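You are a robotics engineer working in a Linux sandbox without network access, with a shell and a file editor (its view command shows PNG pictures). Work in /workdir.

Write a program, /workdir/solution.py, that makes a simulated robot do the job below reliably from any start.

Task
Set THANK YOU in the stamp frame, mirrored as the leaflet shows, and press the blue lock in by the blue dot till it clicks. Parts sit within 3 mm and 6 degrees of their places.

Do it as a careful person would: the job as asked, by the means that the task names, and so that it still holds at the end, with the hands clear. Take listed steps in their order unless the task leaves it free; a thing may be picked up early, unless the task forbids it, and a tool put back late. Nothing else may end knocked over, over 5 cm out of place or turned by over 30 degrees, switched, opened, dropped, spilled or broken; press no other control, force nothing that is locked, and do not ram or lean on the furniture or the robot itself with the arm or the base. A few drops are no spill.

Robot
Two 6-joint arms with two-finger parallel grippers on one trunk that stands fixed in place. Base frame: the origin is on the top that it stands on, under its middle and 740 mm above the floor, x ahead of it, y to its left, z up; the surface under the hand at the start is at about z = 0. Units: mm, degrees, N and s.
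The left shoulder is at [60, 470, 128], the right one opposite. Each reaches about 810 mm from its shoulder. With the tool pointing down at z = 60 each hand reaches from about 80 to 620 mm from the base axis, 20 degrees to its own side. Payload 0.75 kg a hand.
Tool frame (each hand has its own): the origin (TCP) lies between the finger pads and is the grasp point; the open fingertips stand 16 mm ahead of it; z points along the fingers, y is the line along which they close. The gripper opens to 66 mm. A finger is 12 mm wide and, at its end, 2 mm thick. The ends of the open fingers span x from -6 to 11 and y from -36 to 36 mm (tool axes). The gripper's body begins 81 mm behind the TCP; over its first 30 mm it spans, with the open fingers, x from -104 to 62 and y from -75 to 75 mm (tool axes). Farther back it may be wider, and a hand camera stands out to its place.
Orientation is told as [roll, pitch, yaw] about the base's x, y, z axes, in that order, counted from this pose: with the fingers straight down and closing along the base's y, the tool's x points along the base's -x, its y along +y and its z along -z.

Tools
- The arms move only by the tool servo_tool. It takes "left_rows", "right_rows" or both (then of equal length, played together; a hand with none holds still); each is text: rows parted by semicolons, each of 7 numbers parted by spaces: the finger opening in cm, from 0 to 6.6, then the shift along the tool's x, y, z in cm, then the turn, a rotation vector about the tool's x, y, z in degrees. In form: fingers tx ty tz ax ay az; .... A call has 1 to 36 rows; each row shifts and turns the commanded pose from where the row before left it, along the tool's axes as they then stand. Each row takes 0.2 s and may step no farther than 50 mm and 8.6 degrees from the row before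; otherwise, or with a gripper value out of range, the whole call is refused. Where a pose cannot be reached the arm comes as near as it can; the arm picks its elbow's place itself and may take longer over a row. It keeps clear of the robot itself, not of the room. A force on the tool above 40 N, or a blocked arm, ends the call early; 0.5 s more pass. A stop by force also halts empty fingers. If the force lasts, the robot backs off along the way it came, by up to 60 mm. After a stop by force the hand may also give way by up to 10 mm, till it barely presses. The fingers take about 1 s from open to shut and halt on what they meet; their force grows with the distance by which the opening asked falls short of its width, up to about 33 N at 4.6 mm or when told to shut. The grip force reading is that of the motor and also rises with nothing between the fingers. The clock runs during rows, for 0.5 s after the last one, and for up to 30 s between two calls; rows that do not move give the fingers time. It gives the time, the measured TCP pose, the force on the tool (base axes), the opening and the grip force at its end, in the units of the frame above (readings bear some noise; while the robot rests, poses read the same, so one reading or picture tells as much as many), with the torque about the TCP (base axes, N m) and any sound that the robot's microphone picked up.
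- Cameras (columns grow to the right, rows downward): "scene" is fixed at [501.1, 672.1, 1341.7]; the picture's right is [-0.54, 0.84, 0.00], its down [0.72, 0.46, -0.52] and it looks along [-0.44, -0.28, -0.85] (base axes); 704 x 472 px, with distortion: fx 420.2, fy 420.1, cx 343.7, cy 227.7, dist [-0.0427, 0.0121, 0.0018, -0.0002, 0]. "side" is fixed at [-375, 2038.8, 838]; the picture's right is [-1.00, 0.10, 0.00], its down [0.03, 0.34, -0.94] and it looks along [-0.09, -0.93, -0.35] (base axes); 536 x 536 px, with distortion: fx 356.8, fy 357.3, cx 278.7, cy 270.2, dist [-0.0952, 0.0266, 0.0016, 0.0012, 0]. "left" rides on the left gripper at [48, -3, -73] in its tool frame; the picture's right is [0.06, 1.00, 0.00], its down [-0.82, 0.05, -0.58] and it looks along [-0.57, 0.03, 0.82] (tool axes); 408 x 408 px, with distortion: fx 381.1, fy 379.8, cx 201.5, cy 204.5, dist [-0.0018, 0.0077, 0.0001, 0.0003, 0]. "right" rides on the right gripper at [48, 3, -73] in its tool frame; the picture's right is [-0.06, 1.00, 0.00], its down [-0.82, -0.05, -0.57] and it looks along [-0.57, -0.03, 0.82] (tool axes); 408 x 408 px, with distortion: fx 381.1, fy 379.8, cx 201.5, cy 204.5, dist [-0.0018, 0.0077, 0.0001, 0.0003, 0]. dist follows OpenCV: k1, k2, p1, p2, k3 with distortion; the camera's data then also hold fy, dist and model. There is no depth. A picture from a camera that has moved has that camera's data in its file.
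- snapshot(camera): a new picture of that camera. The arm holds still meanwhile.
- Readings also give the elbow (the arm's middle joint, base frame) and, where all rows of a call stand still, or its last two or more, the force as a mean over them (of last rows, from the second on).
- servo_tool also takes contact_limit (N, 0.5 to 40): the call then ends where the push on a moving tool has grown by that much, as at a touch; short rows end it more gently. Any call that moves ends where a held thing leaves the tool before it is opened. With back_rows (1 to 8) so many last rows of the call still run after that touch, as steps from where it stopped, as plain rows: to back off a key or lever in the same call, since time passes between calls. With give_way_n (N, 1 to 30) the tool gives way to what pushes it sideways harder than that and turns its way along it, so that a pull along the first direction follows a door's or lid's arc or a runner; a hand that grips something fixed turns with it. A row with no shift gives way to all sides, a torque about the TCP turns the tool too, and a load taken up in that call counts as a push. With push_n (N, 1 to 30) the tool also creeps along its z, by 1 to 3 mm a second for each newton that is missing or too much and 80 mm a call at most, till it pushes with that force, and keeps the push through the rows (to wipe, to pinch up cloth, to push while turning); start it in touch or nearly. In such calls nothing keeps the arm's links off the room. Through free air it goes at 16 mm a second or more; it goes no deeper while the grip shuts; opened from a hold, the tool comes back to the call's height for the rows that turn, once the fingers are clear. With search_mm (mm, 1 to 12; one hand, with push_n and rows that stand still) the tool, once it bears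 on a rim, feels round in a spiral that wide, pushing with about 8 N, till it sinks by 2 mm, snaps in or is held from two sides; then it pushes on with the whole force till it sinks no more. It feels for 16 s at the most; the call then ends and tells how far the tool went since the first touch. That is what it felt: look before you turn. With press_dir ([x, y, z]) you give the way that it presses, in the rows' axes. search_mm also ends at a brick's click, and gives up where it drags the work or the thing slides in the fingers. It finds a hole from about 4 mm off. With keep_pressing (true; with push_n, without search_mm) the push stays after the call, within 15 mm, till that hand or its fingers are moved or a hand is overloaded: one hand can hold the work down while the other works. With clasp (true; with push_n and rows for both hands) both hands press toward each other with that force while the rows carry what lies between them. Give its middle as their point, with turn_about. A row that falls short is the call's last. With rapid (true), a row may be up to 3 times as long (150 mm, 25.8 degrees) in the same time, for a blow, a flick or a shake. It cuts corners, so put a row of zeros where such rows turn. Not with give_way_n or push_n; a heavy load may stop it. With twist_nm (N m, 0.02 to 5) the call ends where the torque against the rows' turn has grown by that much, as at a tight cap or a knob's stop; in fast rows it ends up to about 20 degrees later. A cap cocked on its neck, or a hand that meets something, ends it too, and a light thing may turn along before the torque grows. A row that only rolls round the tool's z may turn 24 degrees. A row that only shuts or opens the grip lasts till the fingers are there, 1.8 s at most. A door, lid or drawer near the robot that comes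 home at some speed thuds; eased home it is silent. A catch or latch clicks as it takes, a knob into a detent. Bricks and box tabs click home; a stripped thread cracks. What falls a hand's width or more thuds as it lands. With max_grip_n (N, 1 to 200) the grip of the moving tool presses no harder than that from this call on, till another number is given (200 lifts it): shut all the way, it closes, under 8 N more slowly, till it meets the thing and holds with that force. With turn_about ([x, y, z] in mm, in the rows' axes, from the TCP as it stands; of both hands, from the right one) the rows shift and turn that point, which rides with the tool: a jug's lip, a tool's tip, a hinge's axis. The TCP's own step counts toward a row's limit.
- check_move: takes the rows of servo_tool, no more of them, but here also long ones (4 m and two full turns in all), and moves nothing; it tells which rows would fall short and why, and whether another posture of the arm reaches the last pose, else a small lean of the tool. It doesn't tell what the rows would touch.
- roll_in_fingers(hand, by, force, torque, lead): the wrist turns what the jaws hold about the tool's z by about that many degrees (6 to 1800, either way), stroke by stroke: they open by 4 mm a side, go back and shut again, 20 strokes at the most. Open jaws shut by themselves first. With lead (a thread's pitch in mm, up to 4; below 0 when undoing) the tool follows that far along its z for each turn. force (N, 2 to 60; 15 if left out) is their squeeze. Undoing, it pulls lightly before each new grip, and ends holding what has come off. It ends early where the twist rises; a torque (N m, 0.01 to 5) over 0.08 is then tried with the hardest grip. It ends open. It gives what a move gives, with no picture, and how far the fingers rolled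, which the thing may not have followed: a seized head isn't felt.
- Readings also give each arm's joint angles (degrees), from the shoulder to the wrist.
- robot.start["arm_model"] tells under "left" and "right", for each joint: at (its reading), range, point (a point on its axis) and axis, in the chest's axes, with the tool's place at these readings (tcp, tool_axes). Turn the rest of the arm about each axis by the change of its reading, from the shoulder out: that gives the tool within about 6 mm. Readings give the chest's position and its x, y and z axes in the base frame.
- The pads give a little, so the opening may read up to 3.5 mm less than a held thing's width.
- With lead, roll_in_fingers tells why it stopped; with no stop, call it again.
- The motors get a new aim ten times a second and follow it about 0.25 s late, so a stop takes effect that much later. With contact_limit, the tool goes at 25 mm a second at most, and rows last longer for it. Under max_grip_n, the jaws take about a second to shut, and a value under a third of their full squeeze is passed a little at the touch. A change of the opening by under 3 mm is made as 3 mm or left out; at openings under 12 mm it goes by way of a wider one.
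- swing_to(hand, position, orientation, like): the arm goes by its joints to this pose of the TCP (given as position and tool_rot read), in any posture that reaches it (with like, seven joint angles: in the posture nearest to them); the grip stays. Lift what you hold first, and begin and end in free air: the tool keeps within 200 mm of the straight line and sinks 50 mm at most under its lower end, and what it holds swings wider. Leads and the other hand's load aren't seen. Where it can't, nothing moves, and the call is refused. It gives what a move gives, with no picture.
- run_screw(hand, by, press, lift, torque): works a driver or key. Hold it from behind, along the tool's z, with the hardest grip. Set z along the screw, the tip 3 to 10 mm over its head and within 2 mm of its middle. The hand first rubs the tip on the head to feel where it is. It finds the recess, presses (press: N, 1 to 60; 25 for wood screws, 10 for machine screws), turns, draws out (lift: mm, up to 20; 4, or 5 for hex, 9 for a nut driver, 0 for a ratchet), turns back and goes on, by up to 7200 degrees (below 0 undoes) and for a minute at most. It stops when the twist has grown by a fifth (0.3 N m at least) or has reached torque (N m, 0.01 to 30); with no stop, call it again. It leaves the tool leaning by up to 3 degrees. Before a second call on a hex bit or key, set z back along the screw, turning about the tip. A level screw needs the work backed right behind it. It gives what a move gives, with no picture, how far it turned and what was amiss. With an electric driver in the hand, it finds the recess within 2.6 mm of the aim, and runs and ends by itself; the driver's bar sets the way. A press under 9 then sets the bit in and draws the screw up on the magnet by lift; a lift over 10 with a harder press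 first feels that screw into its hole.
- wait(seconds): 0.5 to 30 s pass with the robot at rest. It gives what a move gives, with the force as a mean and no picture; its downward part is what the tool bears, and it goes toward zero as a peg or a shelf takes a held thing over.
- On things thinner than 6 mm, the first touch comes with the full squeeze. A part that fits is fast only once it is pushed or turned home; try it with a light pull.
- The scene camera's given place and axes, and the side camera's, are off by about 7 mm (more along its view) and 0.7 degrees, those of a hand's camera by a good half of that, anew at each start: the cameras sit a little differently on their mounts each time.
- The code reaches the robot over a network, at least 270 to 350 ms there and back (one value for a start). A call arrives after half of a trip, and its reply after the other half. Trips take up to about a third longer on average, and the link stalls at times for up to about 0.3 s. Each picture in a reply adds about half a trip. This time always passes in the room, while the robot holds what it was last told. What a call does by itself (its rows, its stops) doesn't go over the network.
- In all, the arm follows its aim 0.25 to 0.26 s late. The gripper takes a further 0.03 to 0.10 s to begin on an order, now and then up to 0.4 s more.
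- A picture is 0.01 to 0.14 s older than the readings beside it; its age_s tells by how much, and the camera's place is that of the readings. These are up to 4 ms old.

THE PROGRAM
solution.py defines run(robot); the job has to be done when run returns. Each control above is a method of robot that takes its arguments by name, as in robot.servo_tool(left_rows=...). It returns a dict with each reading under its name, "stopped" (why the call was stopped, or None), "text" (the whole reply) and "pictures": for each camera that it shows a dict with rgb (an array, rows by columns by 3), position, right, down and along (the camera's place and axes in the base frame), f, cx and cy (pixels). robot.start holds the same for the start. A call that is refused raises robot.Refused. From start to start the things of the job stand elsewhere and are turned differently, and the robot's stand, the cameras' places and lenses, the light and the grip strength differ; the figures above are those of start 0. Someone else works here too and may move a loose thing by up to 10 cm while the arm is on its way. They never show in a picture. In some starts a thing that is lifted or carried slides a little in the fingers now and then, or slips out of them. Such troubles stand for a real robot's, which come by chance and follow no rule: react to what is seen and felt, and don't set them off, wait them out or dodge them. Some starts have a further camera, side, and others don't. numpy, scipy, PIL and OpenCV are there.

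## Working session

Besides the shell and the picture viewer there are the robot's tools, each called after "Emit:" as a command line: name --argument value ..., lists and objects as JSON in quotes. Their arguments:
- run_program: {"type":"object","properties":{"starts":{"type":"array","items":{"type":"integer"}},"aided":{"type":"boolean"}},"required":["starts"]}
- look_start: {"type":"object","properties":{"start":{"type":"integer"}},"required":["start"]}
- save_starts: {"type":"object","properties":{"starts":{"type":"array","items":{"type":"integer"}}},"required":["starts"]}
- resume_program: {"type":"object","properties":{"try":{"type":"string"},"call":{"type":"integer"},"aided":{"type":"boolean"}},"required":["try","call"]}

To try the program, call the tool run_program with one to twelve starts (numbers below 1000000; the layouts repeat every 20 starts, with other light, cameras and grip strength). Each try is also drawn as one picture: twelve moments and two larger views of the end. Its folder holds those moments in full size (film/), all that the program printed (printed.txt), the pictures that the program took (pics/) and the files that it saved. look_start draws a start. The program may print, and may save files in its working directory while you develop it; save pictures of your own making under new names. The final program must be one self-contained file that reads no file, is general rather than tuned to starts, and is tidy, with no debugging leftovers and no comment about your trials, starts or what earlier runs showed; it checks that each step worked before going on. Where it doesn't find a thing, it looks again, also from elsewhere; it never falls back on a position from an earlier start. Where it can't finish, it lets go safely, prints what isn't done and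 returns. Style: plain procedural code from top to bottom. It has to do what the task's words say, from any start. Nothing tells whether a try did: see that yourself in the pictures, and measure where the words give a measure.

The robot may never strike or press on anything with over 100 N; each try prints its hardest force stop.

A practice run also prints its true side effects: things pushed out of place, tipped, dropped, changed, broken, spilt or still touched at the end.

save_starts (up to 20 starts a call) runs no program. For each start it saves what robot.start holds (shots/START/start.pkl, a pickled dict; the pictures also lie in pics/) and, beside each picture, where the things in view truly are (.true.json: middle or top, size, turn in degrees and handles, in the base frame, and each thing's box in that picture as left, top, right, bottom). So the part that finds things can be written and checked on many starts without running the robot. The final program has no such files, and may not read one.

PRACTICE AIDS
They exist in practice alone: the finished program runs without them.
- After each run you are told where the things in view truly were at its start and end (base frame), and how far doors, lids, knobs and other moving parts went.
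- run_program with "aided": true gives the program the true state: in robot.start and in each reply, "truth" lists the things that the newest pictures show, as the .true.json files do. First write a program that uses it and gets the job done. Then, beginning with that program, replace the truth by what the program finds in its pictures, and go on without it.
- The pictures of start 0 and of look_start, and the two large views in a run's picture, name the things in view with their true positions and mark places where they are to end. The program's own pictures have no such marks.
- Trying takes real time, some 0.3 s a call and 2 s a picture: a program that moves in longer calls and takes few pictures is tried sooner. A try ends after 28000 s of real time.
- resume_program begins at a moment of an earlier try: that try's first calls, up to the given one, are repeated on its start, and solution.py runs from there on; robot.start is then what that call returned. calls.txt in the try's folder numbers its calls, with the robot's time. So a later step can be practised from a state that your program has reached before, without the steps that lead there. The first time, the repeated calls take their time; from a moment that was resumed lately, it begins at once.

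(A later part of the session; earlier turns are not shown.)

```bash
cd /workdir && ls && cat xlib.py mlib.py dev.py calib2.py grid.py show.py
```

```text
cal1.pkl
cal13.pkl
cal5.pkl
cal9.pkl
calib1.py
calib2.py
dev.py
e2.py
e3.py
e4.py
e5.py
e6.py
grid.py
letters.pkl
mlib.py
mont.py
pics
rect.py
runs
shots
show.py
solution.py
start0
summ.py
v
x13.pkl
x13.py
xlib.py
import numpy as np, os, pickle, time
from scipy.spatial.transform import Rotation as Ro
R0=np.diag([-1.,1,-1])
SIDE={'left':1,'right':-1}
L1,L2,L3,KINK=np.hypot(300,60),300.,200.,np.arctan2(60,300)
def Rz(a): c,s=np.cos(a),np.sin(a); return np.array([[c,-s,0],[s,c,0],[0,0,1.]])
def Ry(a): c,s=np.cos(a),np.sin(a); return np.array([[c,0,s],[0,1.,0],[-s,0,c]])
def shoulder(h): return np.array([60,470.*SIDE[h],128])
def fk(h,q):
    A=Rz(q[0]);F=A@Ry(q[1]+q[2]);R=F@Rz(q[3])@Ry(q[4])@Rz(q[5])
    return shoulder(h)+L1*(A@Ry(q[1]+KINK))[:,2]+L2*F[:,2]+L3*R[:,2],R
def ik(h,p,R):
    w=p-L3*R[:,2]-shoulder(h);d=np.linalg.norm(w)
    if d>L1+L2-0.1: return None
    a=np.arctan2(w[1],w[0]);b=np.arccos((d*d-L1*L1-L2*L2)/(2*L1*L2))
    u=np.arctan2(np.hypot(*w[:2]),w[2])-np.arctan2(L2*np.sin(b),L1+L2*np.cos(b))
    M=(Rz(a)@Ry(u+b)).T@R
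    return np.array([a,u-KINK,b+KINK,np.arctan2(M[1,2],M[0,2]),np.arccos(M[2,2]),np.arctan2(M[2,1],-M[2,0])])
def joints(r,h):
    q=np.radians(r[h+'_joint angles'])[[0,1,3,4,5,6]];return q*np.array([-SIDE[h],1,1,-SIDE[h],1,-SIDE[h]])
def pose(r,h):
    return np.array(r[h+'_position'],float), Ro.from_euler('xyz',r[h+'_tool_rot'],degrees=True).as_matrix()@R0
def ypr(yaw,pitch=0,roll=0):
    return Ro.from_euler('ZYX',[yaw,pitch,roll],degrees=True).as_matrix()@R0
def row(g,a,b):
    return '%.2f %.4f %.4f %.4f %.4f %.4f %.4f'%(g/10,*(a[1].T@(b[0]-a[0])/10),*np.degrees(Ro.from_matrix(a[1].T@b[1]).as_rotvec()))
class X:
    def __init__(s,robot):
        s.robot=robot; s.r=robot.start; s.cmd={h:pose(s.r,h) for h in SIDE}; s.g={h:s.r[h+'_gripper_width'] for h in SIDE}; s.log=[]; s.moves=[]
    def ok(s,h,p,R):
        q=ik(h,np.array(p,float),R)
        return q is not None and q[2]>np.radians(24) and abs(q[5])<np.radians(168) and np.radians(15)<q[4]<np.radians(122) and abs(q[3])<np.radians(100)
    def go(s,h,p,R=None,g=None,step=40,hold=0,quiet=False,line=False,**kw):
        p=np.array(p,float)
        if R is None: R=s.cmd[h][1]
        if g is None: g=s.g[h]
        if not s.ok(h,p,R): print('unreachable',p); return None
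        q0,q1=ik(h,*s.cmd[h]),ik(h,p,R)
        for n in range(1,80):
            P=[fk(h,q0+(q1-q0)*k/n) for k in range(n+1)]
            P=[(s.cmd[h][0]+(p-s.cmd[h][0])*k/n,P[k][1]) if line else P[k] for k in range(n+1)]
            if all(np.linalg.norm(a[0]-b[0])<=step and Ro.from_matrix(a[1].T@b[1]).magnitude()<0.145 for a,b in zip(P,P[1:])): break
        rows=[row(g,a,b) for a,b in zip(P,P[1:])]+['%.2f 0 0 0 0 0 0'%(g/10)]*hold
        r0=s.r
        for k in range(0,len(rows),36):
            r=s.r=s.robot.servo_tool(**{h+'_rows':';'.join(rows[k:k+36])},**kw)
        s.cmd[h]=(p,R); s.g[h]=g
        pm,Rm=pose(r,h)
        s.moves.append(dict(h=h,q0=q0,q1=q1,qa=joints(r0,h),qb=joints(r,h),pb=(pm,Rm),F=r[h+'_contact_force'],n=len(rows)))
        if not quiet: print(h,p.round(1),len(rows),'err',(pm-p).round(1),np.degrees(Ro.from_matrix(Rm@R.T).as_rotvec()).round(1),'F',r[h+'_contact_force'],'w',r[h+'_gripper_width'],r['stopped'],r['time_s'])
        extra=[l for l in r['text'].split('\n') if not l.startswith(('left_','right_','chest','time_s',h+' joints allow'))]
        if extra: print('   TEXT',extra)
        if r['stopped']: s.cmd[h]=(pm,Rm)
        return r
    def snap(s,h,tag=''):
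        a=s.robot.snapshot(camera=h)
        s.log.append(dict(h=h,tag=tag,pic=a['pictures'][h],truth=a.get('truth'),cmd=s.cmd[h],r={k:v for k,v in s.r.items() if k not in('pictures','truth')}))
        return a
    def save(s):
        pickle.dump(s.log,open('log.pkl','wb'));pickle.dump(s.moves,open('moves.pkl','wb'))
def clear(p,R,zmin=70):
    B=np.array([[x,y,z] for x in(-110,70) for y in(-78,78) for z in(-75,-160)]+[[x,y,16] for x in(-6,11) for y in(-36,36)],float)@R.T+p
    return B[:,2].min()>zmin and (B[:,0]-(515+B[:,2]*0.65)).max()<0
def T(R=np.eye(3),p=np.zeros(3)):
    M=np.eye(4);M[:3,:3]=R;M[:3,3]=p;return M
def offs(h,q):
    x=np.array(CAL[h]);p,R=fk(h,q);dq=x[:6].copy()
    A=Rz(q[0]);e=L1*np.sin(q[1]+KINK);f=L2*np.sin(q[1]+q[2]);t=L3*(A.T@R)[0,2]
    dq[1]+=x[12]*(e*1.+f*.6+t*.25)/500; dq[2]+=x[13]*(f*.6+t*.25)/200; dq[4]+=x[14]*t/200;dq[3]+=x[15]*(A.T@R)[1,2]
    return dq
def qread(r,h):
    a=joints(r,h);b=ik(h,*pose(r,h))
    return b
def true_pose(r,h):
    q=qread(r,h);return fk(h,q+offs(h,q))
UP=np.radians([.22,.65,.85,.35,.35,.35]);DN=np.radians([-.22,-1.75,-.6,-.35,-.45,-.35])
class Y(X):
    def mv(s,h,p,R,g=None,step=30,hold=0,tag='',minrows=1,**kw):
        p=np.array(p,float)
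        if g is None: g=s.g[h]
        qa=qread(s.r,h);qc=ik(h,*s.cmd[h]);qb=ik(h,p,R);qb=qb-offs(h,qb);d=qb-qa
        w=np.clip(abs(d)/np.radians(.15),0,1)
        c=(1-w)*(qc-qa)+w*np.where(d>0,UP,DN)
        for n in range(minrows,80):
            P=[s.cmd[h]]+[fk(h,qa+c+d*k/n) for k in range(1,n+1)]
            if all(np.linalg.norm(a[0]-b[0])<=(step if i else 45) and Ro.from_matrix(a[1].T@b[1]).magnitude()<0.145 for i,(a,b) in enumerate(zip(P,P[1:]))) and np.linalg.norm(P[-1][0]-fk(h,qa+c)[0])<=n*step: break
        rows=[row(g,a,b) for a,b in zip(P,P[1:])]+['%.2f 0 0 0 0 0 0'%(g/10)]*hold
        for k in range(0,len(rows),36):
            r=s.r=s.robot.servo_tool(**{h+'_rows':';'.join(rows[k:k+36])},**kw)
        s.cmd[h]=P[-1];s.g[h]=g
        if r['stopped']: s.cmd[h]=pose(r,h)
        s.show(h,p,R,tag+' n%d'%len(rows),d,qb)
        return r
    def show(s,h,p,R,tag,d=None,qb=None):
        r=s.r;pm,Rm=true_pose(r,h)
        print(tag,'at',pm.round(1),'err',(pm-p).round(1),np.degrees(Ro.from_matrix(Rm@R.T).as_rotvec()).round(1),'F',r[h+'_contact_force'],'w',r[h+'_gripper_width'],r[h+'_gripper_force'],*(['dq',np.degrees(d).round(1),'eq',np.degrees(qread(r,h)-qb).round(2)] if d is not None and VERB else []))
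        extra=[l for l in r['text'].split('\n') if not l.startswith(('left_','right_','chest','time_s',h+' joints allow'))]
        if extra: print('   TEXT',extra)
    def grip(s,h,g,**kw):
        s.r=s.robot.servo_tool(**{h+'_rows':'%.2f 0 0 0 0 0 0'%(g/10)},**kw);s.g[h]=g
        s.show(h,*true_pose(s.r,h),'grip')
VERB=True
np.set_printoptions(linewidth=250,suppress=True)
import numpy as np,cv2,json,pickle,itertools,glob
from scipy.spatial.transform import Rotation as Ro
from scipy.optimize import least_squares
from xlib import pose
def T(R=np.eye(3),p=np.zeros(3)):
    M=np.eye(4);M[:3,:3]=R;M[:3,3]=p;return M
def exp6(v): return T(Ro.from_rotvec(v[3:]).as_matrix(),v[:3])
def camT(c): 
    R=np.array([c['right'],c['down'],c['along']]).T
    u,_,vt=np.linalg.svd(R); return T(u@vt,c['position'])
def proj(c,Tc,P):
    q=(P-Tc[:3,3])@Tc[:3,:3]; z=np.maximum(q[...,2],1)
    return np.stack([c['f']*q[...,0]/z+c['cx'],c['fy']*q[...,1]/z+c['cy']],-1)
SG=np.array(list(itertools.product([-1,1],repeat=3)))/2
def thingT(t): return T(Ro.from_euler('z',t['yaw'],degrees=True).as_matrix(),t['centre'])
def corners(t):
    M=thingT(t); return (SG*t['size'])@M[:3,:3].T+M[:3,3]
def load(s): return pickle.load(open(f'shots/{s}/start.pkl','rb'))
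def box_edges(lo,hi):
    """12 edges with the normals of their two faces"""
    out=[];lo=np.array(lo,float);hi=np.array(hi,float)
    for a in range(3):
        b,c=(a+1)%3,(a+2)%3
        for sb in(-1,1):
            for sc in(-1,1):
                p=np.zeros(3);p[b]=hi[b] if sb>0 else lo[b];p[c]=hi[c] if sc>0 else lo[c]
                q=p.copy();p[a]=lo[a];q[a]=hi[a]
                out.append((p,q,np.eye(3)[b]*sb,np.eye(3)[c]*sc))
    return out
def feat(rgb):
    im=cv2.GaussianBlur(rgb.astype(np.float32),(0,0),0.7)
    l=np.log(im+12)
    return np.dstack([l.mean(2)*0.6,(l[...,0]-l[...,2]),(l[...,1]-(l[...,0]+l[...,2])/2)*1.5]).astype(np.float32)
def profiles(F,uv,n,L):
    o=np.arange(-L-1,L+2)
    t=np.stack([-n[:,1],n[:,0]],1); pr=0
    for k in(-1.2,0,1.2):
        q=(uv+k*t)[:,None]+o[None,:,None]*n[:,None]
        pr=pr+cv2.remap(F,q[...,0].astype(np.float32),q[...,1].astype(np.float32),cv2.INTER_LINEAR,borderMode=cv2.BORDER_REPLICATE)/3
    return np.linalg.norm(pr[:,2:]-pr[:,:-2],axis=2)
def finger_mask(rgb):
    v=cv2.GaussianBlur(rgb,(0,0),1).astype(int); d=((v.max(2)<75)&(v[...,0]-v[...,2]<10)).astype(np.uint8)
    d=cv2.morphologyEx(d,cv2.MORPH_OPEN,np.ones((5,5)))
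    n,l=cv2.connectedComponents(d); m=np.isin(l,[k for k in set(l[230:300,0])|set(l[230:300,-1]) if k])
    return cv2.dilate(m.astype(np.uint8),np.ones((11,11)))>0
def scene_samples(th,C):
    P=[];D=[];own=[];polys=[]
    for i,t in enumerate(th):
        nm=t['name']
        if 'towel' in nm or 'leaflet' in nm: continue
        M=thingT(t); s=np.array(t['size'])/2
        lo,hi=-s,s.copy()
        if nm=='type board': M[2,3]=6;lo[2]=-6;hi[2]=6
        elif nm=='type lock': continue
        elif t['tilt']!=0: continue
        elif 'letter' in nm: M[2,3]=t['foot_top_z'][0];lo[2]=0;hi[2]=33
        c=M[:3,:3].T@(C-M[:3,3])
        polys.append((i,(SG*(hi-lo)+(hi+lo)/2)@M[:3,:3].T+M[:3,3],nm))
        for p,q,n1,n2 in box_edges(lo,hi):
            v1,v2=n1@(c-p)>0,n2@(c-p)>0
            if v1==v2: continue
            if p[2]==lo[2] and q[2]==lo[2] and nm in('type board','stamp frame'): continue
            k=int(np.linalg.norm(q-p)/(3 if nm!='type board' else 6))
            u=(np.arange(k)+.5)[:,None]/k
            P.append((p+u*(q-p))@M[:3,:3].T+M[:3,3]);D.append(np.tile(M[:3,:3]@(q-p)/np.linalg.norm(q-p),(k,1)));own+=[i]*k
    return np.vstack(P),np.vstack(D),np.array(own),polys
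def true_cam(c,th,T0=None):
    rgb=c['rgb'];F=feat(rgb);fm=finger_mask(rgb)
    Tc=camT(c) if T0 is None else T0
    warm=cv2.GaussianBlur(np.clip((F[...,1]-np.median(F[...,1])-0.25)/0.2,0,1),(0,0),3)
    # coarse
    pts=[];sg=[]
    for t in th:
        if 'letter' in t['name'] or 'frame' in t['name']:
            M=thingT(t);s=np.array(t['size'])
            g=np.array([[a,b,0] for a in np.linspace(-.4,.4,3 if 'letter' in t['name'] else 15) for b in(-.4,0,.4)])*s
            pts.append(g@M[:3,:3].T+M[:3,3])
    pts=np.vstack(pts)
    a=np.radians(np.arange(-9,9.1,1.))
    G=np.array(list(itertools.product(a,a,a[::2])))
    Rs=Ro.from_rotvec(G).as_matrix()
    q=((pts-Tc[:3,3])@Tc[:3,:3]); q=q[q[:,2]>30]
    q=np.einsum('pi,kij->kpj',q,Rs)
    u=(c['f']*q[...,0]/q[...,2]+c['cx']).round().astype(int);v=(c['fy']*q[...,1]/q[...,2]+c['cy']).round().astype(int)
    ok=(u>=0)&(u<408)&(v>=0)&(v<408);u=u.clip(0,407);v=v.clip(0,407)
    sc=(np.where(ok&~fm[v,u],warm[v,u]-0.4,0)).sum(1)-20*(G**2).sum(1)
    Tc=Tc@T(Rs[sc.argmax()])
    for sig in[12,12,9,9,6,6,4,4,3,2,2,1.5,1.5,1,1]:
        P,D,own,polys=scene_samples(th,Tc[:3,3])
        z=(P-Tc[:3,3])@Tc[:3,2]
        uv=proj(c,Tc,P);t=proj(c,Tc,P+D)-uv;t/=np.linalg.norm(t,axis=1)[:,None]+1e-9;n=np.stack([t[:,1],-t[:,0]],1)
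        ok=(z>20)&(uv>3).all(1)&(uv<404).all(1)
        ok[ok]&=~fm[uv[ok,1].astype(int),uv[ok,0].astype(int)]
        for i,cs,nm in polys:
            if nm=='type board' or ((cs-Tc[:3,3])@Tc[:3,2]).min()<5: continue
            m=np.zeros((408,408),np.uint8);cv2.fillConvexPoly(m,cv2.convexHull(proj(c,Tc,cs).clip(-3000,3000).astype(np.int32)),1);m=cv2.dilate(m,np.ones((5,5)))
            ok[ok]&=~((m[uv[ok,1].astype(int),uv[ok,0].astype(int)]>0)&(own[ok]!=i))
        P,uv,n=P[ok],uv[ok],n[ok]
        if len(P)<20: return Tc,None,0
        L=int(2.5*sig+1);g=profiles(F,uv,n,L);o=np.arange(-L,L+1)
        g=np.minimum(g,1.0)**3*np.exp(-o**2/2/sig**2)
        w=g.sum(1);d=(g*o).sum(1)/(w+1e-9);w=w/(w+0.003)
        J=np.stack([((proj(c,Tc@exp6(e*1e-4),P)-uv)*n).sum(1)/1e-4 for e in np.eye(6)],1)
        H=J.T@(J*w[:,None]);dx=np.linalg.solve(H+np.diag([1,1,1,1e4,1e4,1e4])*0.02*sig**2,J.T@(w*d))
        Tc=Tc@exp6(dx*1.3)
    return Tc,H,(w*(abs(d)<0.7)).mean()
def draw(c,Tc,th):
    im=cv2.resize(c['rgb'][:,:,::-1],None,fx=1,fy=1).copy()
    P,D,own,polys=scene_samples(th,Tc[:3,3]);P=P[(P-Tc[:3,3])@Tc[:3,2]>10]
    for u in proj(c,Tc,P):
        if (abs(u)<1000).all(): cv2.circle(im,(int(round(u[0])),int(round(u[1]))),0,(0,255,0),-1)
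    return im
from dev import *
from xlib import *
np.set_printoptions(linewidth=200,suppress=True)
def nomcam(h):
    s=SIDE[h];R=np.array([[0.0597*s,0.9982,0],[-0.8171,0.0489*s,-0.5745],[-0.5735,0.0343*s,0.8185]]).T
    u,_,vt=np.linalg.svd(R);return T(u@vt,[47.7,-3.1*s,-73.4])
def log6(M): return np.r_[M[:3,3],Ro.from_matrix(M[:3,:3]).as_rotvec()]
def qread(r,h):
    return (joints(r,h)+ik(h,*pose(r,h)))/2
def model(h,q,x,mode):
    p,R=fk(h,q)
    dq=x[:6].copy()
    if mode>=1:
        # gravity-like terms
        A=Rz(q[0]);e=L1*np.sin(q[1]+KINK);f=L2*np.sin(q[1]+q[2]);t=L3*(A.T@R)[0,2]
        dq[1]+=x[12]*(e*1.+f*.6+t*.25)/500; dq[2]+=x[13]*(f*.6+t*.25)/200; dq[4]+=x[14]*t/200
        dq[3]+=x[15]*(A.T@R)[1,2]
    p,R=fk(h,q+dq)
    M=T(R,p)
    if mode>=2: M=exp6(x[16:22])@M
    return M@nomcam(h)@exp6(x[6:12])
if __name__=='__main__':
  for s in(1,5,9,13):
    L,th=pickle.load(open(f'cal{s}.pkl','rb'))
    for h in SIDE:
        G=[l for l in L if l['h']==h and l['q']>0.72]
        for mode in(0,1):
            def res(x):
                o=[]
                for l in G:
                    e=log6(np.linalg.inv(l['Tc'])@model(h,qread(l['r'],h),x,mode))
                    C=np.linalg.inv(l['H']+np.eye(6)*1e-6)*20+np.diag([.7]*3+[.003]*3)**2
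                    o+=list(np.linalg.cholesky(np.linalg.inv(C)).T@e)
                return np.r_[o,x[:6]/0.1,x[6:9]/5,x[9:12]/.03,x[12:16]/.05,x[16:19]/10,x[19:]/.03]
            f=least_squares(res,np.zeros(22),loss='soft_l1',f_scale=2,x_scale='jac')
            x=f.x;E=np.array([log6(np.linalg.inv(l['Tc'])@model(h,qread(l['r'],h),x,mode)) for l in G])
            print(s,h,len(G),mode,'cost %.0f'%f.cost,'dq',np.degrees(x[:6]).round(1),'cam',x[6:9].round(1),np.degrees(x[9:12]).round(1),'g',np.degrees(x[12:16]).round(1),'med',np.median(abs(E[:,:3]),0).round(1),np.degrees(np.median(abs(E[:,3:]),0)).round(2))
def fitcal(s,h,mode=1):
    L,th=pickle.load(open(f'cal{s}.pkl','rb'))
    G=[l for l in L if l['h']==h and l['q']>0.72]
    def res(x):
        o=[]
        for l in G:
            e=log6(np.linalg.inv(l['Tc'])@model(h,qread(l['r'],h),x,mode))
            C=np.linalg.inv(l['H']+np.eye(6)*1e-6)*20+np.diag([.7]*3+[.003]*3)**2
            o+=list(np.linalg.cholesky(np.linalg.inv(C)).T@e)
        return np.r_[o,x[:6]/0.1,x[6:9]/5,x[9:12]/.006,x[12:16]/.02,x[16:19]/10,x[19:]/.03]
    return least_squares(res,np.zeros(22),loss='soft_l1',f_scale=2,x_scale='jac').x
import cv2,numpy as np,sys
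def grid(ims,cols,out,scale=1):
    ims=[cv2.imread(i) if isinstance(i,str) else i for i in ims]
    ims=[cv2.resize(i,None,fx=scale,fy=scale,interpolation=cv2.INTER_CUBIC) for i in ims]
    h=max(i.shape[0] for i in ims);w=max(i.shape[1] for i in ims)
    ims=[np.pad(i,((0,h-i.shape[0]),(0,w-i.shape[1]),(0,0))) for i in ims]
    while len(ims)%cols: ims.append(np.zeros_like(ims[0]))
    cv2.imwrite(out,np.vstack([np.hstack(ims[k:k+cols]) for k in range(0,len(ims),cols)]))
if __name__=='__main__':
    grid(sys.argv[4:],int(sys.argv[2]),sys.argv[1],float(sys.argv[3]))
import pickle,glob,sys
from grid import grid
L=pickle.load(open(sorted(glob.glob('runs/'+sys.argv[1]+'*'))[-1]+'/log.pkl','rb'))
grid([l['pic']['rgb'][:,:,::-1] for l in L],4,'v/a.png',float(sys.argv[2]))
```

```bash
cd /workdir && python summ.py | cut -c1-900 | head -150; cat summ.py; cat e5.py | head -60
```

```text
== 0 ['scene', 'right', 'left', 'side'] [346.6, 73.2, 227.7] [361.0, -212.3, 229.6] [0.1, -0.1, 128.0] [ 501.1  672.1 1341.7] [60.0, 470.0, 0.0]
    letter a block [409.0, 53.0, 29.0] [24.0, 28.0, 35.0] -164.0 0 [12.0, 47.0]
    letter e block [360.0, 180.0, 29.0] [17.0, 28.0, 35.0] -82.0 0 [12.0, 47.0]
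    letter h block [435.0, 145.0, 29.0] [20.0, 28.0, 35.0] -82.0 0 [12.0, 47.0]
    letter k block [191.0, -207.0, 17.0] [19.0, 28.0, 35.0] -16.0 0 [0.0, 35.0]
    letter l block [360.0, -120.0, 29.0] [16.0, 28.0, 35.0] -82.0 0 [12.0, 47.0]
    letter n block [346.0, 259.0, 29.0] [22.0, 28.0, 35.0] 82.0 0 [12.0, 47.0]
    letter o block [428.0, -172.0, 29.0] [25.0, 28.0, 35.0] -119.0 0 [12.0, 47.0]
    letter t block [485.0, -15.0, 29.0] [18.0, 28.0, 35.0] 173.0 0 [12.0, 47.0]
    letter u block [494.0, 59.0, 29.0] [21.0, 28.0, 35.0] -6.0 0 [12.0, 47.0]
    letter w block [435.0, -85.0, 29.0] [30.0, 28.0, 35.0] -86.0 0 [12.0, 47.0]
    letter y block [361.0, -197.0, 29.0] [23.0, 28.0, 35.0] -13.0 0 [12.0, 47.0]
    spacer block [445.0, 99.0, 26.0] [12.0, 28.0, 28.0] 57.0 0 [12.0, 40.0]
    stamp frame [280.0, 30.0, 25.0] [230.0, 52.0, 26.0] -90.0 0 [12.0, 38.0]
    type board [355.0, 30.0, 10.0] [540.0, 280.0, 19.0] -90.0 0 [0.0, 19.0]
    type lock [421.0, -30.0, 20.0] [16.0, 28.0, 29.0] 109.0 90 [12.0, 28.0]
    yellow tea towel [363.0, -392.0, 8.0] None None None None
== 1 ['scene', 'right', 'left', 'side'] [284.4, 211.9, 293.5] [343.4, -87.6, 227.9] [-0.2, 0.1, 128.1] [ 905.7  559.8 1475.3] [60.0, 470.0, 0.0]
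    leaflet [625.0, 30.0, 133.0] [420.0, 193.0, 265.0] -90.0 0 [0.0, 265.0]
    letter a block [418.0, 134.0, 29.0] [24.0, 28.0, 35.0] 23.0 0 [12.0, 47.0]
    letter e block [360.0, 180.0, 29.0] [17.0, 28.0, 35.0] -82.0 0 [12.0, 47.0]
    letter h block [446.0, 187.0, 29.0] [20.0, 28.0, 35.0] -34.0 0 [12.0, 47.0]
    letter k block [203.0, -79.0, 17.0] [19.0, 28.0, 35.0] -8.0 58 [-1.0, 34.0]
    letter l block [360.0, -120.0, 29.0] [16.0, 28.0, 35.0] -82.0 0 [12.0, 47.0]
    letter n block [285.0, 293.0, 29.0] [22.0, 28.0, 35.0] 28.0 0 [12.0, 47.0]
    letter o block [446.0, -190.0, 29.0] [25.0, 28.0, 35.0] 15.0 0 [12.0, 47.0]
    letter t block [494.0, 100.0, 29.0] [18.0, 28.0, 35.0] 12.0 0 [12.0, 47.0]
    letter u block [383.0, 224.0, 29.0] [21.0, 28.0, 35.0] -175.0 0 [12.0, 47.0]
    letter w block [435.0, -85.0, 29.0] [30.0, 28.0, 35.0] -86.0 0 [12.0, 47.0]
    letter y block [492.0, -1.0, 29.0] [23.0, 28.0, 35.0] 155.0 0 [12.0, 47.0]
    spacer block [362.0, 29.0, 26.0] [12.0, 28.0, 28.0] 95.0 0 [12.0, 40.0]
    stamp frame [280.0, 30.0, 25.0] [230.0, 52.0, 26.0] -90.0 0 [12.0, 38.0]
    type board [355.0, 30.0, 10.0] [540.0, 280.0, 19.0] -90.0 0 [0.0, 19.0]
    type lock [456.0, 46.0, 20.0] [16.0, 28.0, 29.0] 22.0 90 [12.0, 28.0]
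== 2 ['scene', 'right', 'left', 'side'] [318.7, 155.8, 228.5] [331.7, -124.2, 228.6] [-0.1, -0.2, 128.1] [ -135.6 -1202.8   484. ] [60.0, 470.0, 0.0]
    letter a block [482.0, 144.0, 29.0] [24.0, 28.0, 35.0] -25.0 0 [12.0, 47.0]
    letter e block [360.0, 180.0, 29.0] [17.0, 28.0, 35.0] -82.0 0 [12.0, 47.0]
    letter h block [386.0, 77.0, 29.0] [20.0, 28.0, 35.0] -170.0 0 [12.0, 47.0]
    letter k block [317.0, -270.0, 10.0] [19.0, 28.0, 35.0] 71.0 90 [0.0, 19.0]
    letter l block [360.0, -120.0, 29.0] [16.0, 28.0, 35.0] -82.0 0 [12.0, 47.0]
    letter n block [341.0, 275.0, 29.0] [22.0, 28.0, 35.0] 175.0 0 [12.0, 47.0]
    letter o block [409.0, -129.0, 29.0] [25.0, 28.0, 35.0] -79.0 0 [12.0, 47.0]
    letter t block [472.0, 90.0, 29.0] [18.0, 28.0, 35.0] 172.0 0 [12.0, 47.0]
    letter u block [432.0, 185.0, 29.0] [21.0, 28.0, 35.0] 25.0 0 [12.0, 47.0]
    letter w block [435.0, -85.0, 29.0] [30.0, 28.0, 35.0] -86.0 0 [12.0, 47.0]
    letter y block [456.0, -8.0, 29.0] [23.0, 28.0, 35.0] -93.0 0 [12.0, 47.0]
    spacer block [414.0, -19.0, 26.0] [12.0, 28.0, 28.0] -118.0 0 [12.0, 40.0]
    stamp frame [280.0, 30.0, 25.0] [230.0, 52.0, 26.0] -90.0 0 [12.0, 38.0]
    type board [355.0, 30.0, 10.0] [540.0, 280.0, 19.0] -90.0 0 [0.0, 19.0]
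    type lock [430.0, 89.0, 20.0] [16.0, 28.0, 29.0] 30.0 90 [12.0, 28.0]
    yellow tea towel [363.0, -392.0, 8.0] None None None None
== 3 ['scene', 'right', 'left', 'side'] [294.6, 196.9, 265.0] [349.5, -56.8, 227.2] [-0.1, -0.0, 128.0] [ 742.3  146.1 1159.7] [60.0, 470.0, 0.0]
    leaflet [622.0, -49.0, 133.0] [420.0, 193.0, 265.0] -90.0 0 [0.0, 265.0]
    letter a block [361.0, 333.0, 12.0] [24.0, 28.0, 35.0] 38.0 90 [0.0, 24.0]
    letter e block [360.0, 180.0, 29.0] [17.0, 28.0, 35.0] -82.0 0 [12.0, 47.0]
    letter h block [428.0, -23.0, 29.0] [20.0, 28.0, 35.0] -120.0 0 [12.0, 47.0]
    letter k block [342.0, -36.0, 29.0] [19.0, 28.0, 35.0] 42.0 0 [12.0, 47.0]
    letter l block [360.0, -120.0, 29.0] [16.0, 28.0, 35.0] -82.0 0 [12.0, 47.0]
    letter n block [230.0, 8.0, 29.0] [22.0, 28.0, 35.0] 178.0 0 [12.0, 47.0]
    letter o block [367.0, 33.0, 29.0] [25.0, 28.0, 35.0] 158.0 0 [12.0, 47.0]
    letter t block [472.0, 85.0, 29.0] [18.0, 28.0, 35.0] -80.0 0 [12.0, 47.0]
    letter u block [355.0, 245.0, 29.0] [21.0, 28.0, 35.0] -86.0 0 [12.0, 47.0]
    letter w block [435.0, -85.0, 29.0] [30.0, 28.0, 35.0] -86.0 0 [12.0, 47.0]
    letter y block [407.0, -187.0, 29.0] [23.0, 28.0, 35.0] -137.0 0 [12.0, 47.0]
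    spacer block [397.0, -72.0, 26.0] [12.0, 28.0, 28.0] 16.0 0 [12.0, 40.0]
    stamp frame [280.0, 30.0, 25.0] [230.0, 52.0, 26.0] -90.0 0 [12.0, 38.0]
    type board [355.0, 30.0, 10.0] [540.0, 280.0, 19.0] -90.0 0 [0.0, 19.0]
    type lock [386.0, 83.0, 20.0] [16.0, 28.0, 29.0] 145.0 90 [12.0, 28.0]
== 4 ['scene', 'right', 'left', 'side'] [328.5, 133.1, 268.0] [367.2, -200.4, 229.0] [-0.1, -0.2, 127.8] [-1138.4  1699.2  1134.2] [60.0, 470.0, 0.0]
    letter a block [406.0, 148.0, 29.0] [24.0, 28.0, 35.0] 140.0 0 [12.0, 47.0]
    letter e block [360.0, 180.0, 29.0] [17.0, 28.0, 35.0] -82.0 0 [12.0, 47.0]
    letter h block [482.0, 6.0, 29.0] [20.0, 28.0, 35.0] -39.0 0 [12.0, 47.0]
    letter k block [195.0, -142.0, 17.0] [19.0, 28.0, 35.0] 15.0 0 [0.0, 35.0]
    letter l block [360.0, -120.0, 29.0] [16.0, 28.0, 35.0] -82.0 0 [12.0, 47.0]
    letter n block [169.0, 36.0, 14.0] [22.0, 28.0, 35.0] -131.0 90 [0.0, 28.0]
    letter o block [429.0, -293.0, 16.0] [25.0, 28.0, 35.0] 16.0 89 [1.0, 30.0]
    letter t block [351.0, -27.0, 29.0] [18.0, 28.0, 35.0] 28.0 0 [12.0, 47.0]
    letter u block [419.0, -14.0, 29.0] [21.0, 28.0, 35.0] -40.0 0 [12.0, 47.0]
    letter w block [435.0, -85.0, 29.0] [30.0, 28.0, 35.0] -86.0 0 [12.0, 47.0]
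    letter y block [461.0, -136.0, 29.0] [23.0, 28.0, 35.0] 118.0 0 [12.0, 47.0]
    spacer block [374.0, -237.0, 26.0] [12.0, 28.0, 28.0] -87.0 0 [12.0, 40.0]
    stamp frame [280.0, 30.0, 25.0] [230.0, 52.0, 26.0] -90.0 0 [12.0, 38.0]
    type board [355.0, 30.0, 10.0] [540.0, 280.0, 19.0] -90.0 0 [0.0, 19.0]
    type lock [414.0, 49.0, 20.0] [16.0, 28.0, 29.0] -96.0 90 [12.0, 28.0]
    yellow tea towel [363.0, -392.0, 8.0] None None None None
== 5 ['scene', 'right', 'left', 'side'] [318.1, 155.9, 228.6] [313.4, -165.2, 229.4] [-0.0, -0.0, 127.9] [-932.5 -784.1 1067.2] [60.0, 470.0, 0.0]
    letter a block [461.0, -180.0, 29.0] [24.0, 28.0, 35.0] -168.0 0 [12.0, 47.0]
    letter e block [360.0, 180.0, 29.0] [17.0, 28.0, 35.0] -82.0 0 [12.0, 47.0]
    letter h block [403.0, 86.0, 29.0] [20.0, 28.0, 35.0] 70.0 0 [12.0, 47.0]
    letter k block [192.0, -115.0, 17.0] [19.0, 28.0, 35.0] -164.0 0 [0.0, 35.0]
    letter l block [360.0, -120.0, 29.0] [16.0, 28.0, 35.0] -82.0 0 [12.0, 47.0]
    letter n block [349.0, 90.0, 29.0] [22.0, 28.0, 35.0] 167.0 0 [12.0, 47.0]
    letter o block [452.0, 51.0, 29.0] [25.0, 28.0, 35.0] 38.0 0 [12.0, 47.0]
    letter t block [476.0, 151.0, 29.0] [18.0, 28.0, 35.0] 180.0 0 [12.0, 47.0]
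    letter u block [367.0, 235.0, 29.0] [21.0, 28.0, 35.0] 93.0 0 [12.0, 47.0]
    letter w block [435.0, -85.0, 29.0] [30.0, 28.0, 35.0] -86.0 0 [12.0, 47.0]
    letter y block [458.0, -136.0, 29.0] [23.0, 28.0, 35.0] -5.0 0 [12.0, 47.0]
    spacer block [487.0, 196.0, 26.0] [12.0, 28.0, 28.0] 144.0 0 [12.0, 40.0]
    stamp frame [280.0, 30.0, 25.0] [230.0, 52.0, 26.0] -90.0 0 [12.0, 38.0]
    type board [355.0, 30.0, 10.0] [540.0, 280.0, 19.0] -90.0 0 [0.0, 19.0]
    type lock [433.0, -10.0, 20.0] [16.0, 28.0, 29.0] 113.0 90 [12.0, 28.0]
    yellow tea towel [363.0, -392.0, 8.0] None None None None
== 6 ['scene', 'right', 'left', 'side'] [338.3, 106.3, 228.5] [353.2, -223.9, 230.0] [-0.1, 0.0, 128.0] [ 750.4  682.  1097.8] [60.0, 470.0, 0.0]
    letter a block [432.0, 186.0, 29.0] [24.0, 28.0, 35.0] 78.0 0 [12.0, 47.0]
    letter e block [360.0, 180.0, 29.0] [17.0, 28.0, 35.0] -82.0 0 [12.0, 47.0]
    letter h block [462.0, 107.0, 29.0] [20.0, 28.0, 35.0] -46.0 0 [12.0, 47.0]
    letter k block [197.0, -231.0, 17.0] [19.0, 28.0, 35.0] 103.0 0 [0.0, 35.0]
    letter l block [360.0, -120.0, 29.0] [16.0, 28.0, 35.0] -82.0 0 [12.0, 47.0]
    letter n block [307.0, 196.0, 29.0] [22.0, 28.0, 35.0] 30.0 0 [12.0, 47.0]
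    letter o block [518.0, -42.0, 14.0] [25.0, 28.0, 35.0] -100.0 90 [0.0, 28.0]
    letter t block [419.0, -178.0, 29.0] [18.0, 28.0, 35.0] 122.0 0 [12.0, 47.0]
    letter u block [352.0, -81.0, 29.0] [21.0, 28.0, 35.0] -74.0 0 [12.0, 47.0]
    letter w block [435.0, -85.0, 29.0] [30.0, 28.0, 35.0] -86.0 0 [12.0, 47.0]
    letter y block [433.0, -12.0, 29.0] [23.0, 28.0, 35.0] -100.0 0 [12.0, 47.0]
    spacer block [401.0, -87.0, 26.0] [12.0, 28.0, 28.0] 178.0 0 [12.0, 40.0]
    stamp frame [280.0, 30.0, 25.0] [230.0, 52.0, 26.0] -90.0 0 [12.0, 38.0]
    type board [355.0, 30.0, 10.0] [540.0, 280.0, 19.0] -90.0 0 [0.0, 19.0]
    type lock [477.0, 153.0, 20.0] [16.0, 28.0, 29.0] 1.0 90 [12.0, 28.0]
    yellow tea towel [363.0, -392.0, 8.0] None None None None
== 7 ['scene', 'right', 'left', 'side'] [277.8, 220.3, 309.4] [349.6, -60.7, 227.6] [-0.1, -0.0, 128.1] [-153.7 -221.7 1588.9] [60.0, 470.0, 0.0]
    leaflet [632.0, -24.0, 133.0] [420.0, 193.0, 265.0] -91.0 0 [0.0, 265.0]
    letter a block [490.0, 137.0, 29.0] [24.0, 28.0, 35.0] -144.0 0 [12.0, 47.0]
    letter e block [360.0, 180.0, 29.0] [17.0, 28.0, 35.0] -82.0 0 [12.0, 47.0]
    letter h block [473.0, 184.0, 29.0] [20.0, 28.0, 35.0] 167.0 0 [12.0, 47.0]
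    letter k block [222.0, -194.0, 29.0] [19.0, 28.0, 35.0] 19.0 0 [12.0, 47.0]
    letter l block [360.0, -120.0, 29.0] [16.0, 28.0, 35.0] -82.0 0 [12.0, 47.0]
    letter n block [301.0, 342.0, 11.0] [22.0, 28.0, 35.0] 14.0 90 [0.0, 22.0]
    letter o block [386.0, -216.0, 29.0] [25.0, 28.0, 35.0] 45.0 0 [12.0, 47.0]
    letter t block [391.0, 122.0, 29.0] [18.0, 28.0, 35.0] 36.0 0 [12.0, 47.0]
    letter u block [379.0, 327.0, 11.0] [21.0, 28.0, 35.0] 55.0 90 [0.0, 21.0]
    letter w block [435.0, -85.0, 29.0] [30.0, 28.0, 35.0] -86.0 0 [12.0, 47.0]
    letter y block [424.0, 197.0, 29.0] [23.0, 28.0, 35.0] 108.0 0 [12.0, 47.0]
    spacer block [442.0, -45.0, 26.0] [12.0, 28.0, 28.0] -102.0 0 [12.0, 40.0]
    stamp frame [280.0, 30.0, 25.0] [230.0, 52.0, 26.0] -90.0 0 [12.0, 38.0]
    type board [355.0, 30.0, 10.0] [540.0, 280.0, 19.0] -90.0 0 [0.0, 19.0]
    type lock [508.0, -57.0, 14.0] [16.0, 28.0, 29.0] 0.0 119 [0.0, 28.0]
== 8 ['scene', 'right', 'left', 'side'] [320.2, 152.1, 228.4] [337.8, -105.2, 228.1] [-0.3, 0.0, 128.0] [-375.6 1356.7 1265.8] [60.0, 470.0, 0.0]
    leaflet [629.0, 59.0, 133.0] [420.0, 193.0, 265.0] -88.0 0 [0.0, 265.0]
    letter a block [471.0, 11.0, 29.0] [24.0, 28.0, 35.0] -30.0 0 [12.0, 47.0]
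    letter e block [360.0, 180.0, 29.0] [17.0, 28.0, 35.0] -82.0 0 [12.0, 47.0]
    letter h block [420.0, -135.0, 29.0] [20.0, 28.0, 35.0] -146.0 0 [12.0, 47.0]
    letter k block [196.0, -103.0, 17.0] [19.0, 28.0, 35.0] 37.0 0 [0.0, 35.0]
    letter l block [360.0, -120.0, 29.0] [16.0, 28.0, 35.0] -82.0 0 [12.0, 47.0]
    letter n block [296.0, 290.0, 29.0] [22.0, 28.0, 35.0] -28.0 0 [12.0, 47.0]
    letter o block [467.0, 57.0, 29.0] [25.0, 28.0, 35.0] 98.0 0 [12.0, 47.0]
    letter t block [406.0, 95.0, 29.0] [18.0, 28.0, 35.0] 70.0 0 [12.0, 47.0]
    letter u block [355.0, 245.0, 29.0] [21.0, 28.0, 35.0] -86.0 0 [12.0, 47.0]
    letter w block [435.0, -85.0, 29.0] [30.0, 28.0, 35.0] -86.0 0 [12.0, 47.0]
    letter y block [385.0, -211.0, 29.0] [23.0, 28.0, 35.0] -52.0 0 [12.0, 47.0]
    spacer block [425.0, 140.0, 26.0] [12.0, 28.0, 28.0] 97.0 0 [12.0, 40.0]
import json,pickle,glob,sys
for s in range(20):
    th={}
    for f in glob.glob(f'shots/{s}/pics/*.true.json'):
        for t in json.load(open(f))['things']: th[t['name']]=t
    d=pickle.load(open(f'shots/{s}/start.pkl','rb'))
    print('==',s,list(d['pictures']),d['left_position'],d['right_position'],d['chest position'],d['pictures']['scene']['position'], d['arm_model']['left']['point'][1])
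    for n in sorted(th):
        t=th[n]
        print('   ',n,t.get('centre'),t.get('size'),t.get('yaw'),t.get('tilt'),t.get('foot_top_z'))
def run(robot):
    x=Y(robot);h='left'
    x.go('right',[300,-330,230],ypr(0),quiet=True)
    R=ypr(166)
    x.mv(h,[440,130,110],R,g=44,tag='above');x.r=robot.wait(seconds=1);x.show(h,np.array([440,130,110]),R,'wait')
    x.mv(h,[440,130,75],R,step=10);x.r=robot.wait(seconds=1);x.show(h,np.array([440,130,75]),R,'wait')
    x.mv(h,[440,130,72],R,step=5,minrows=2);x.snap(h)
    x.mv(h,[440,130,51],R,step=5);x.mv(h,[440,130,51],R,step=5,minrows=2);x.snap(h)
    x.grip(h,0);x.snap(h)
    x.mv(h,[440,130,110],R,step=15);x.snap(h)
    R=ypr(-90)
    x.mv(h,[280,-40,100],R,tag='over');x.mv(h,[280,-40,85],R,step=4);x.mv(h,[280,-40,82],R,step=2);x.mv(h,[280,-40,80],R,step=2);x.snap(h)
    for z in(77,74,70,65,60,57,54): x.mv(h,[280,-40,z],R,step=2,tag='down')
    x.snap(h)
    for y in(-50,-58,-62,-65): x.mv(h,[280,y,57],R,step=3,tag='slide')
    x.snap(h)
    x.grip(h,40);x.snap(h);x.mv(h,[280,-60,100],R,step=10);x.snap(h)
    x.save()Exception ignored on flushing sys.stdout:
BrokenPipeError: [Errno 32] Broken pipe
```

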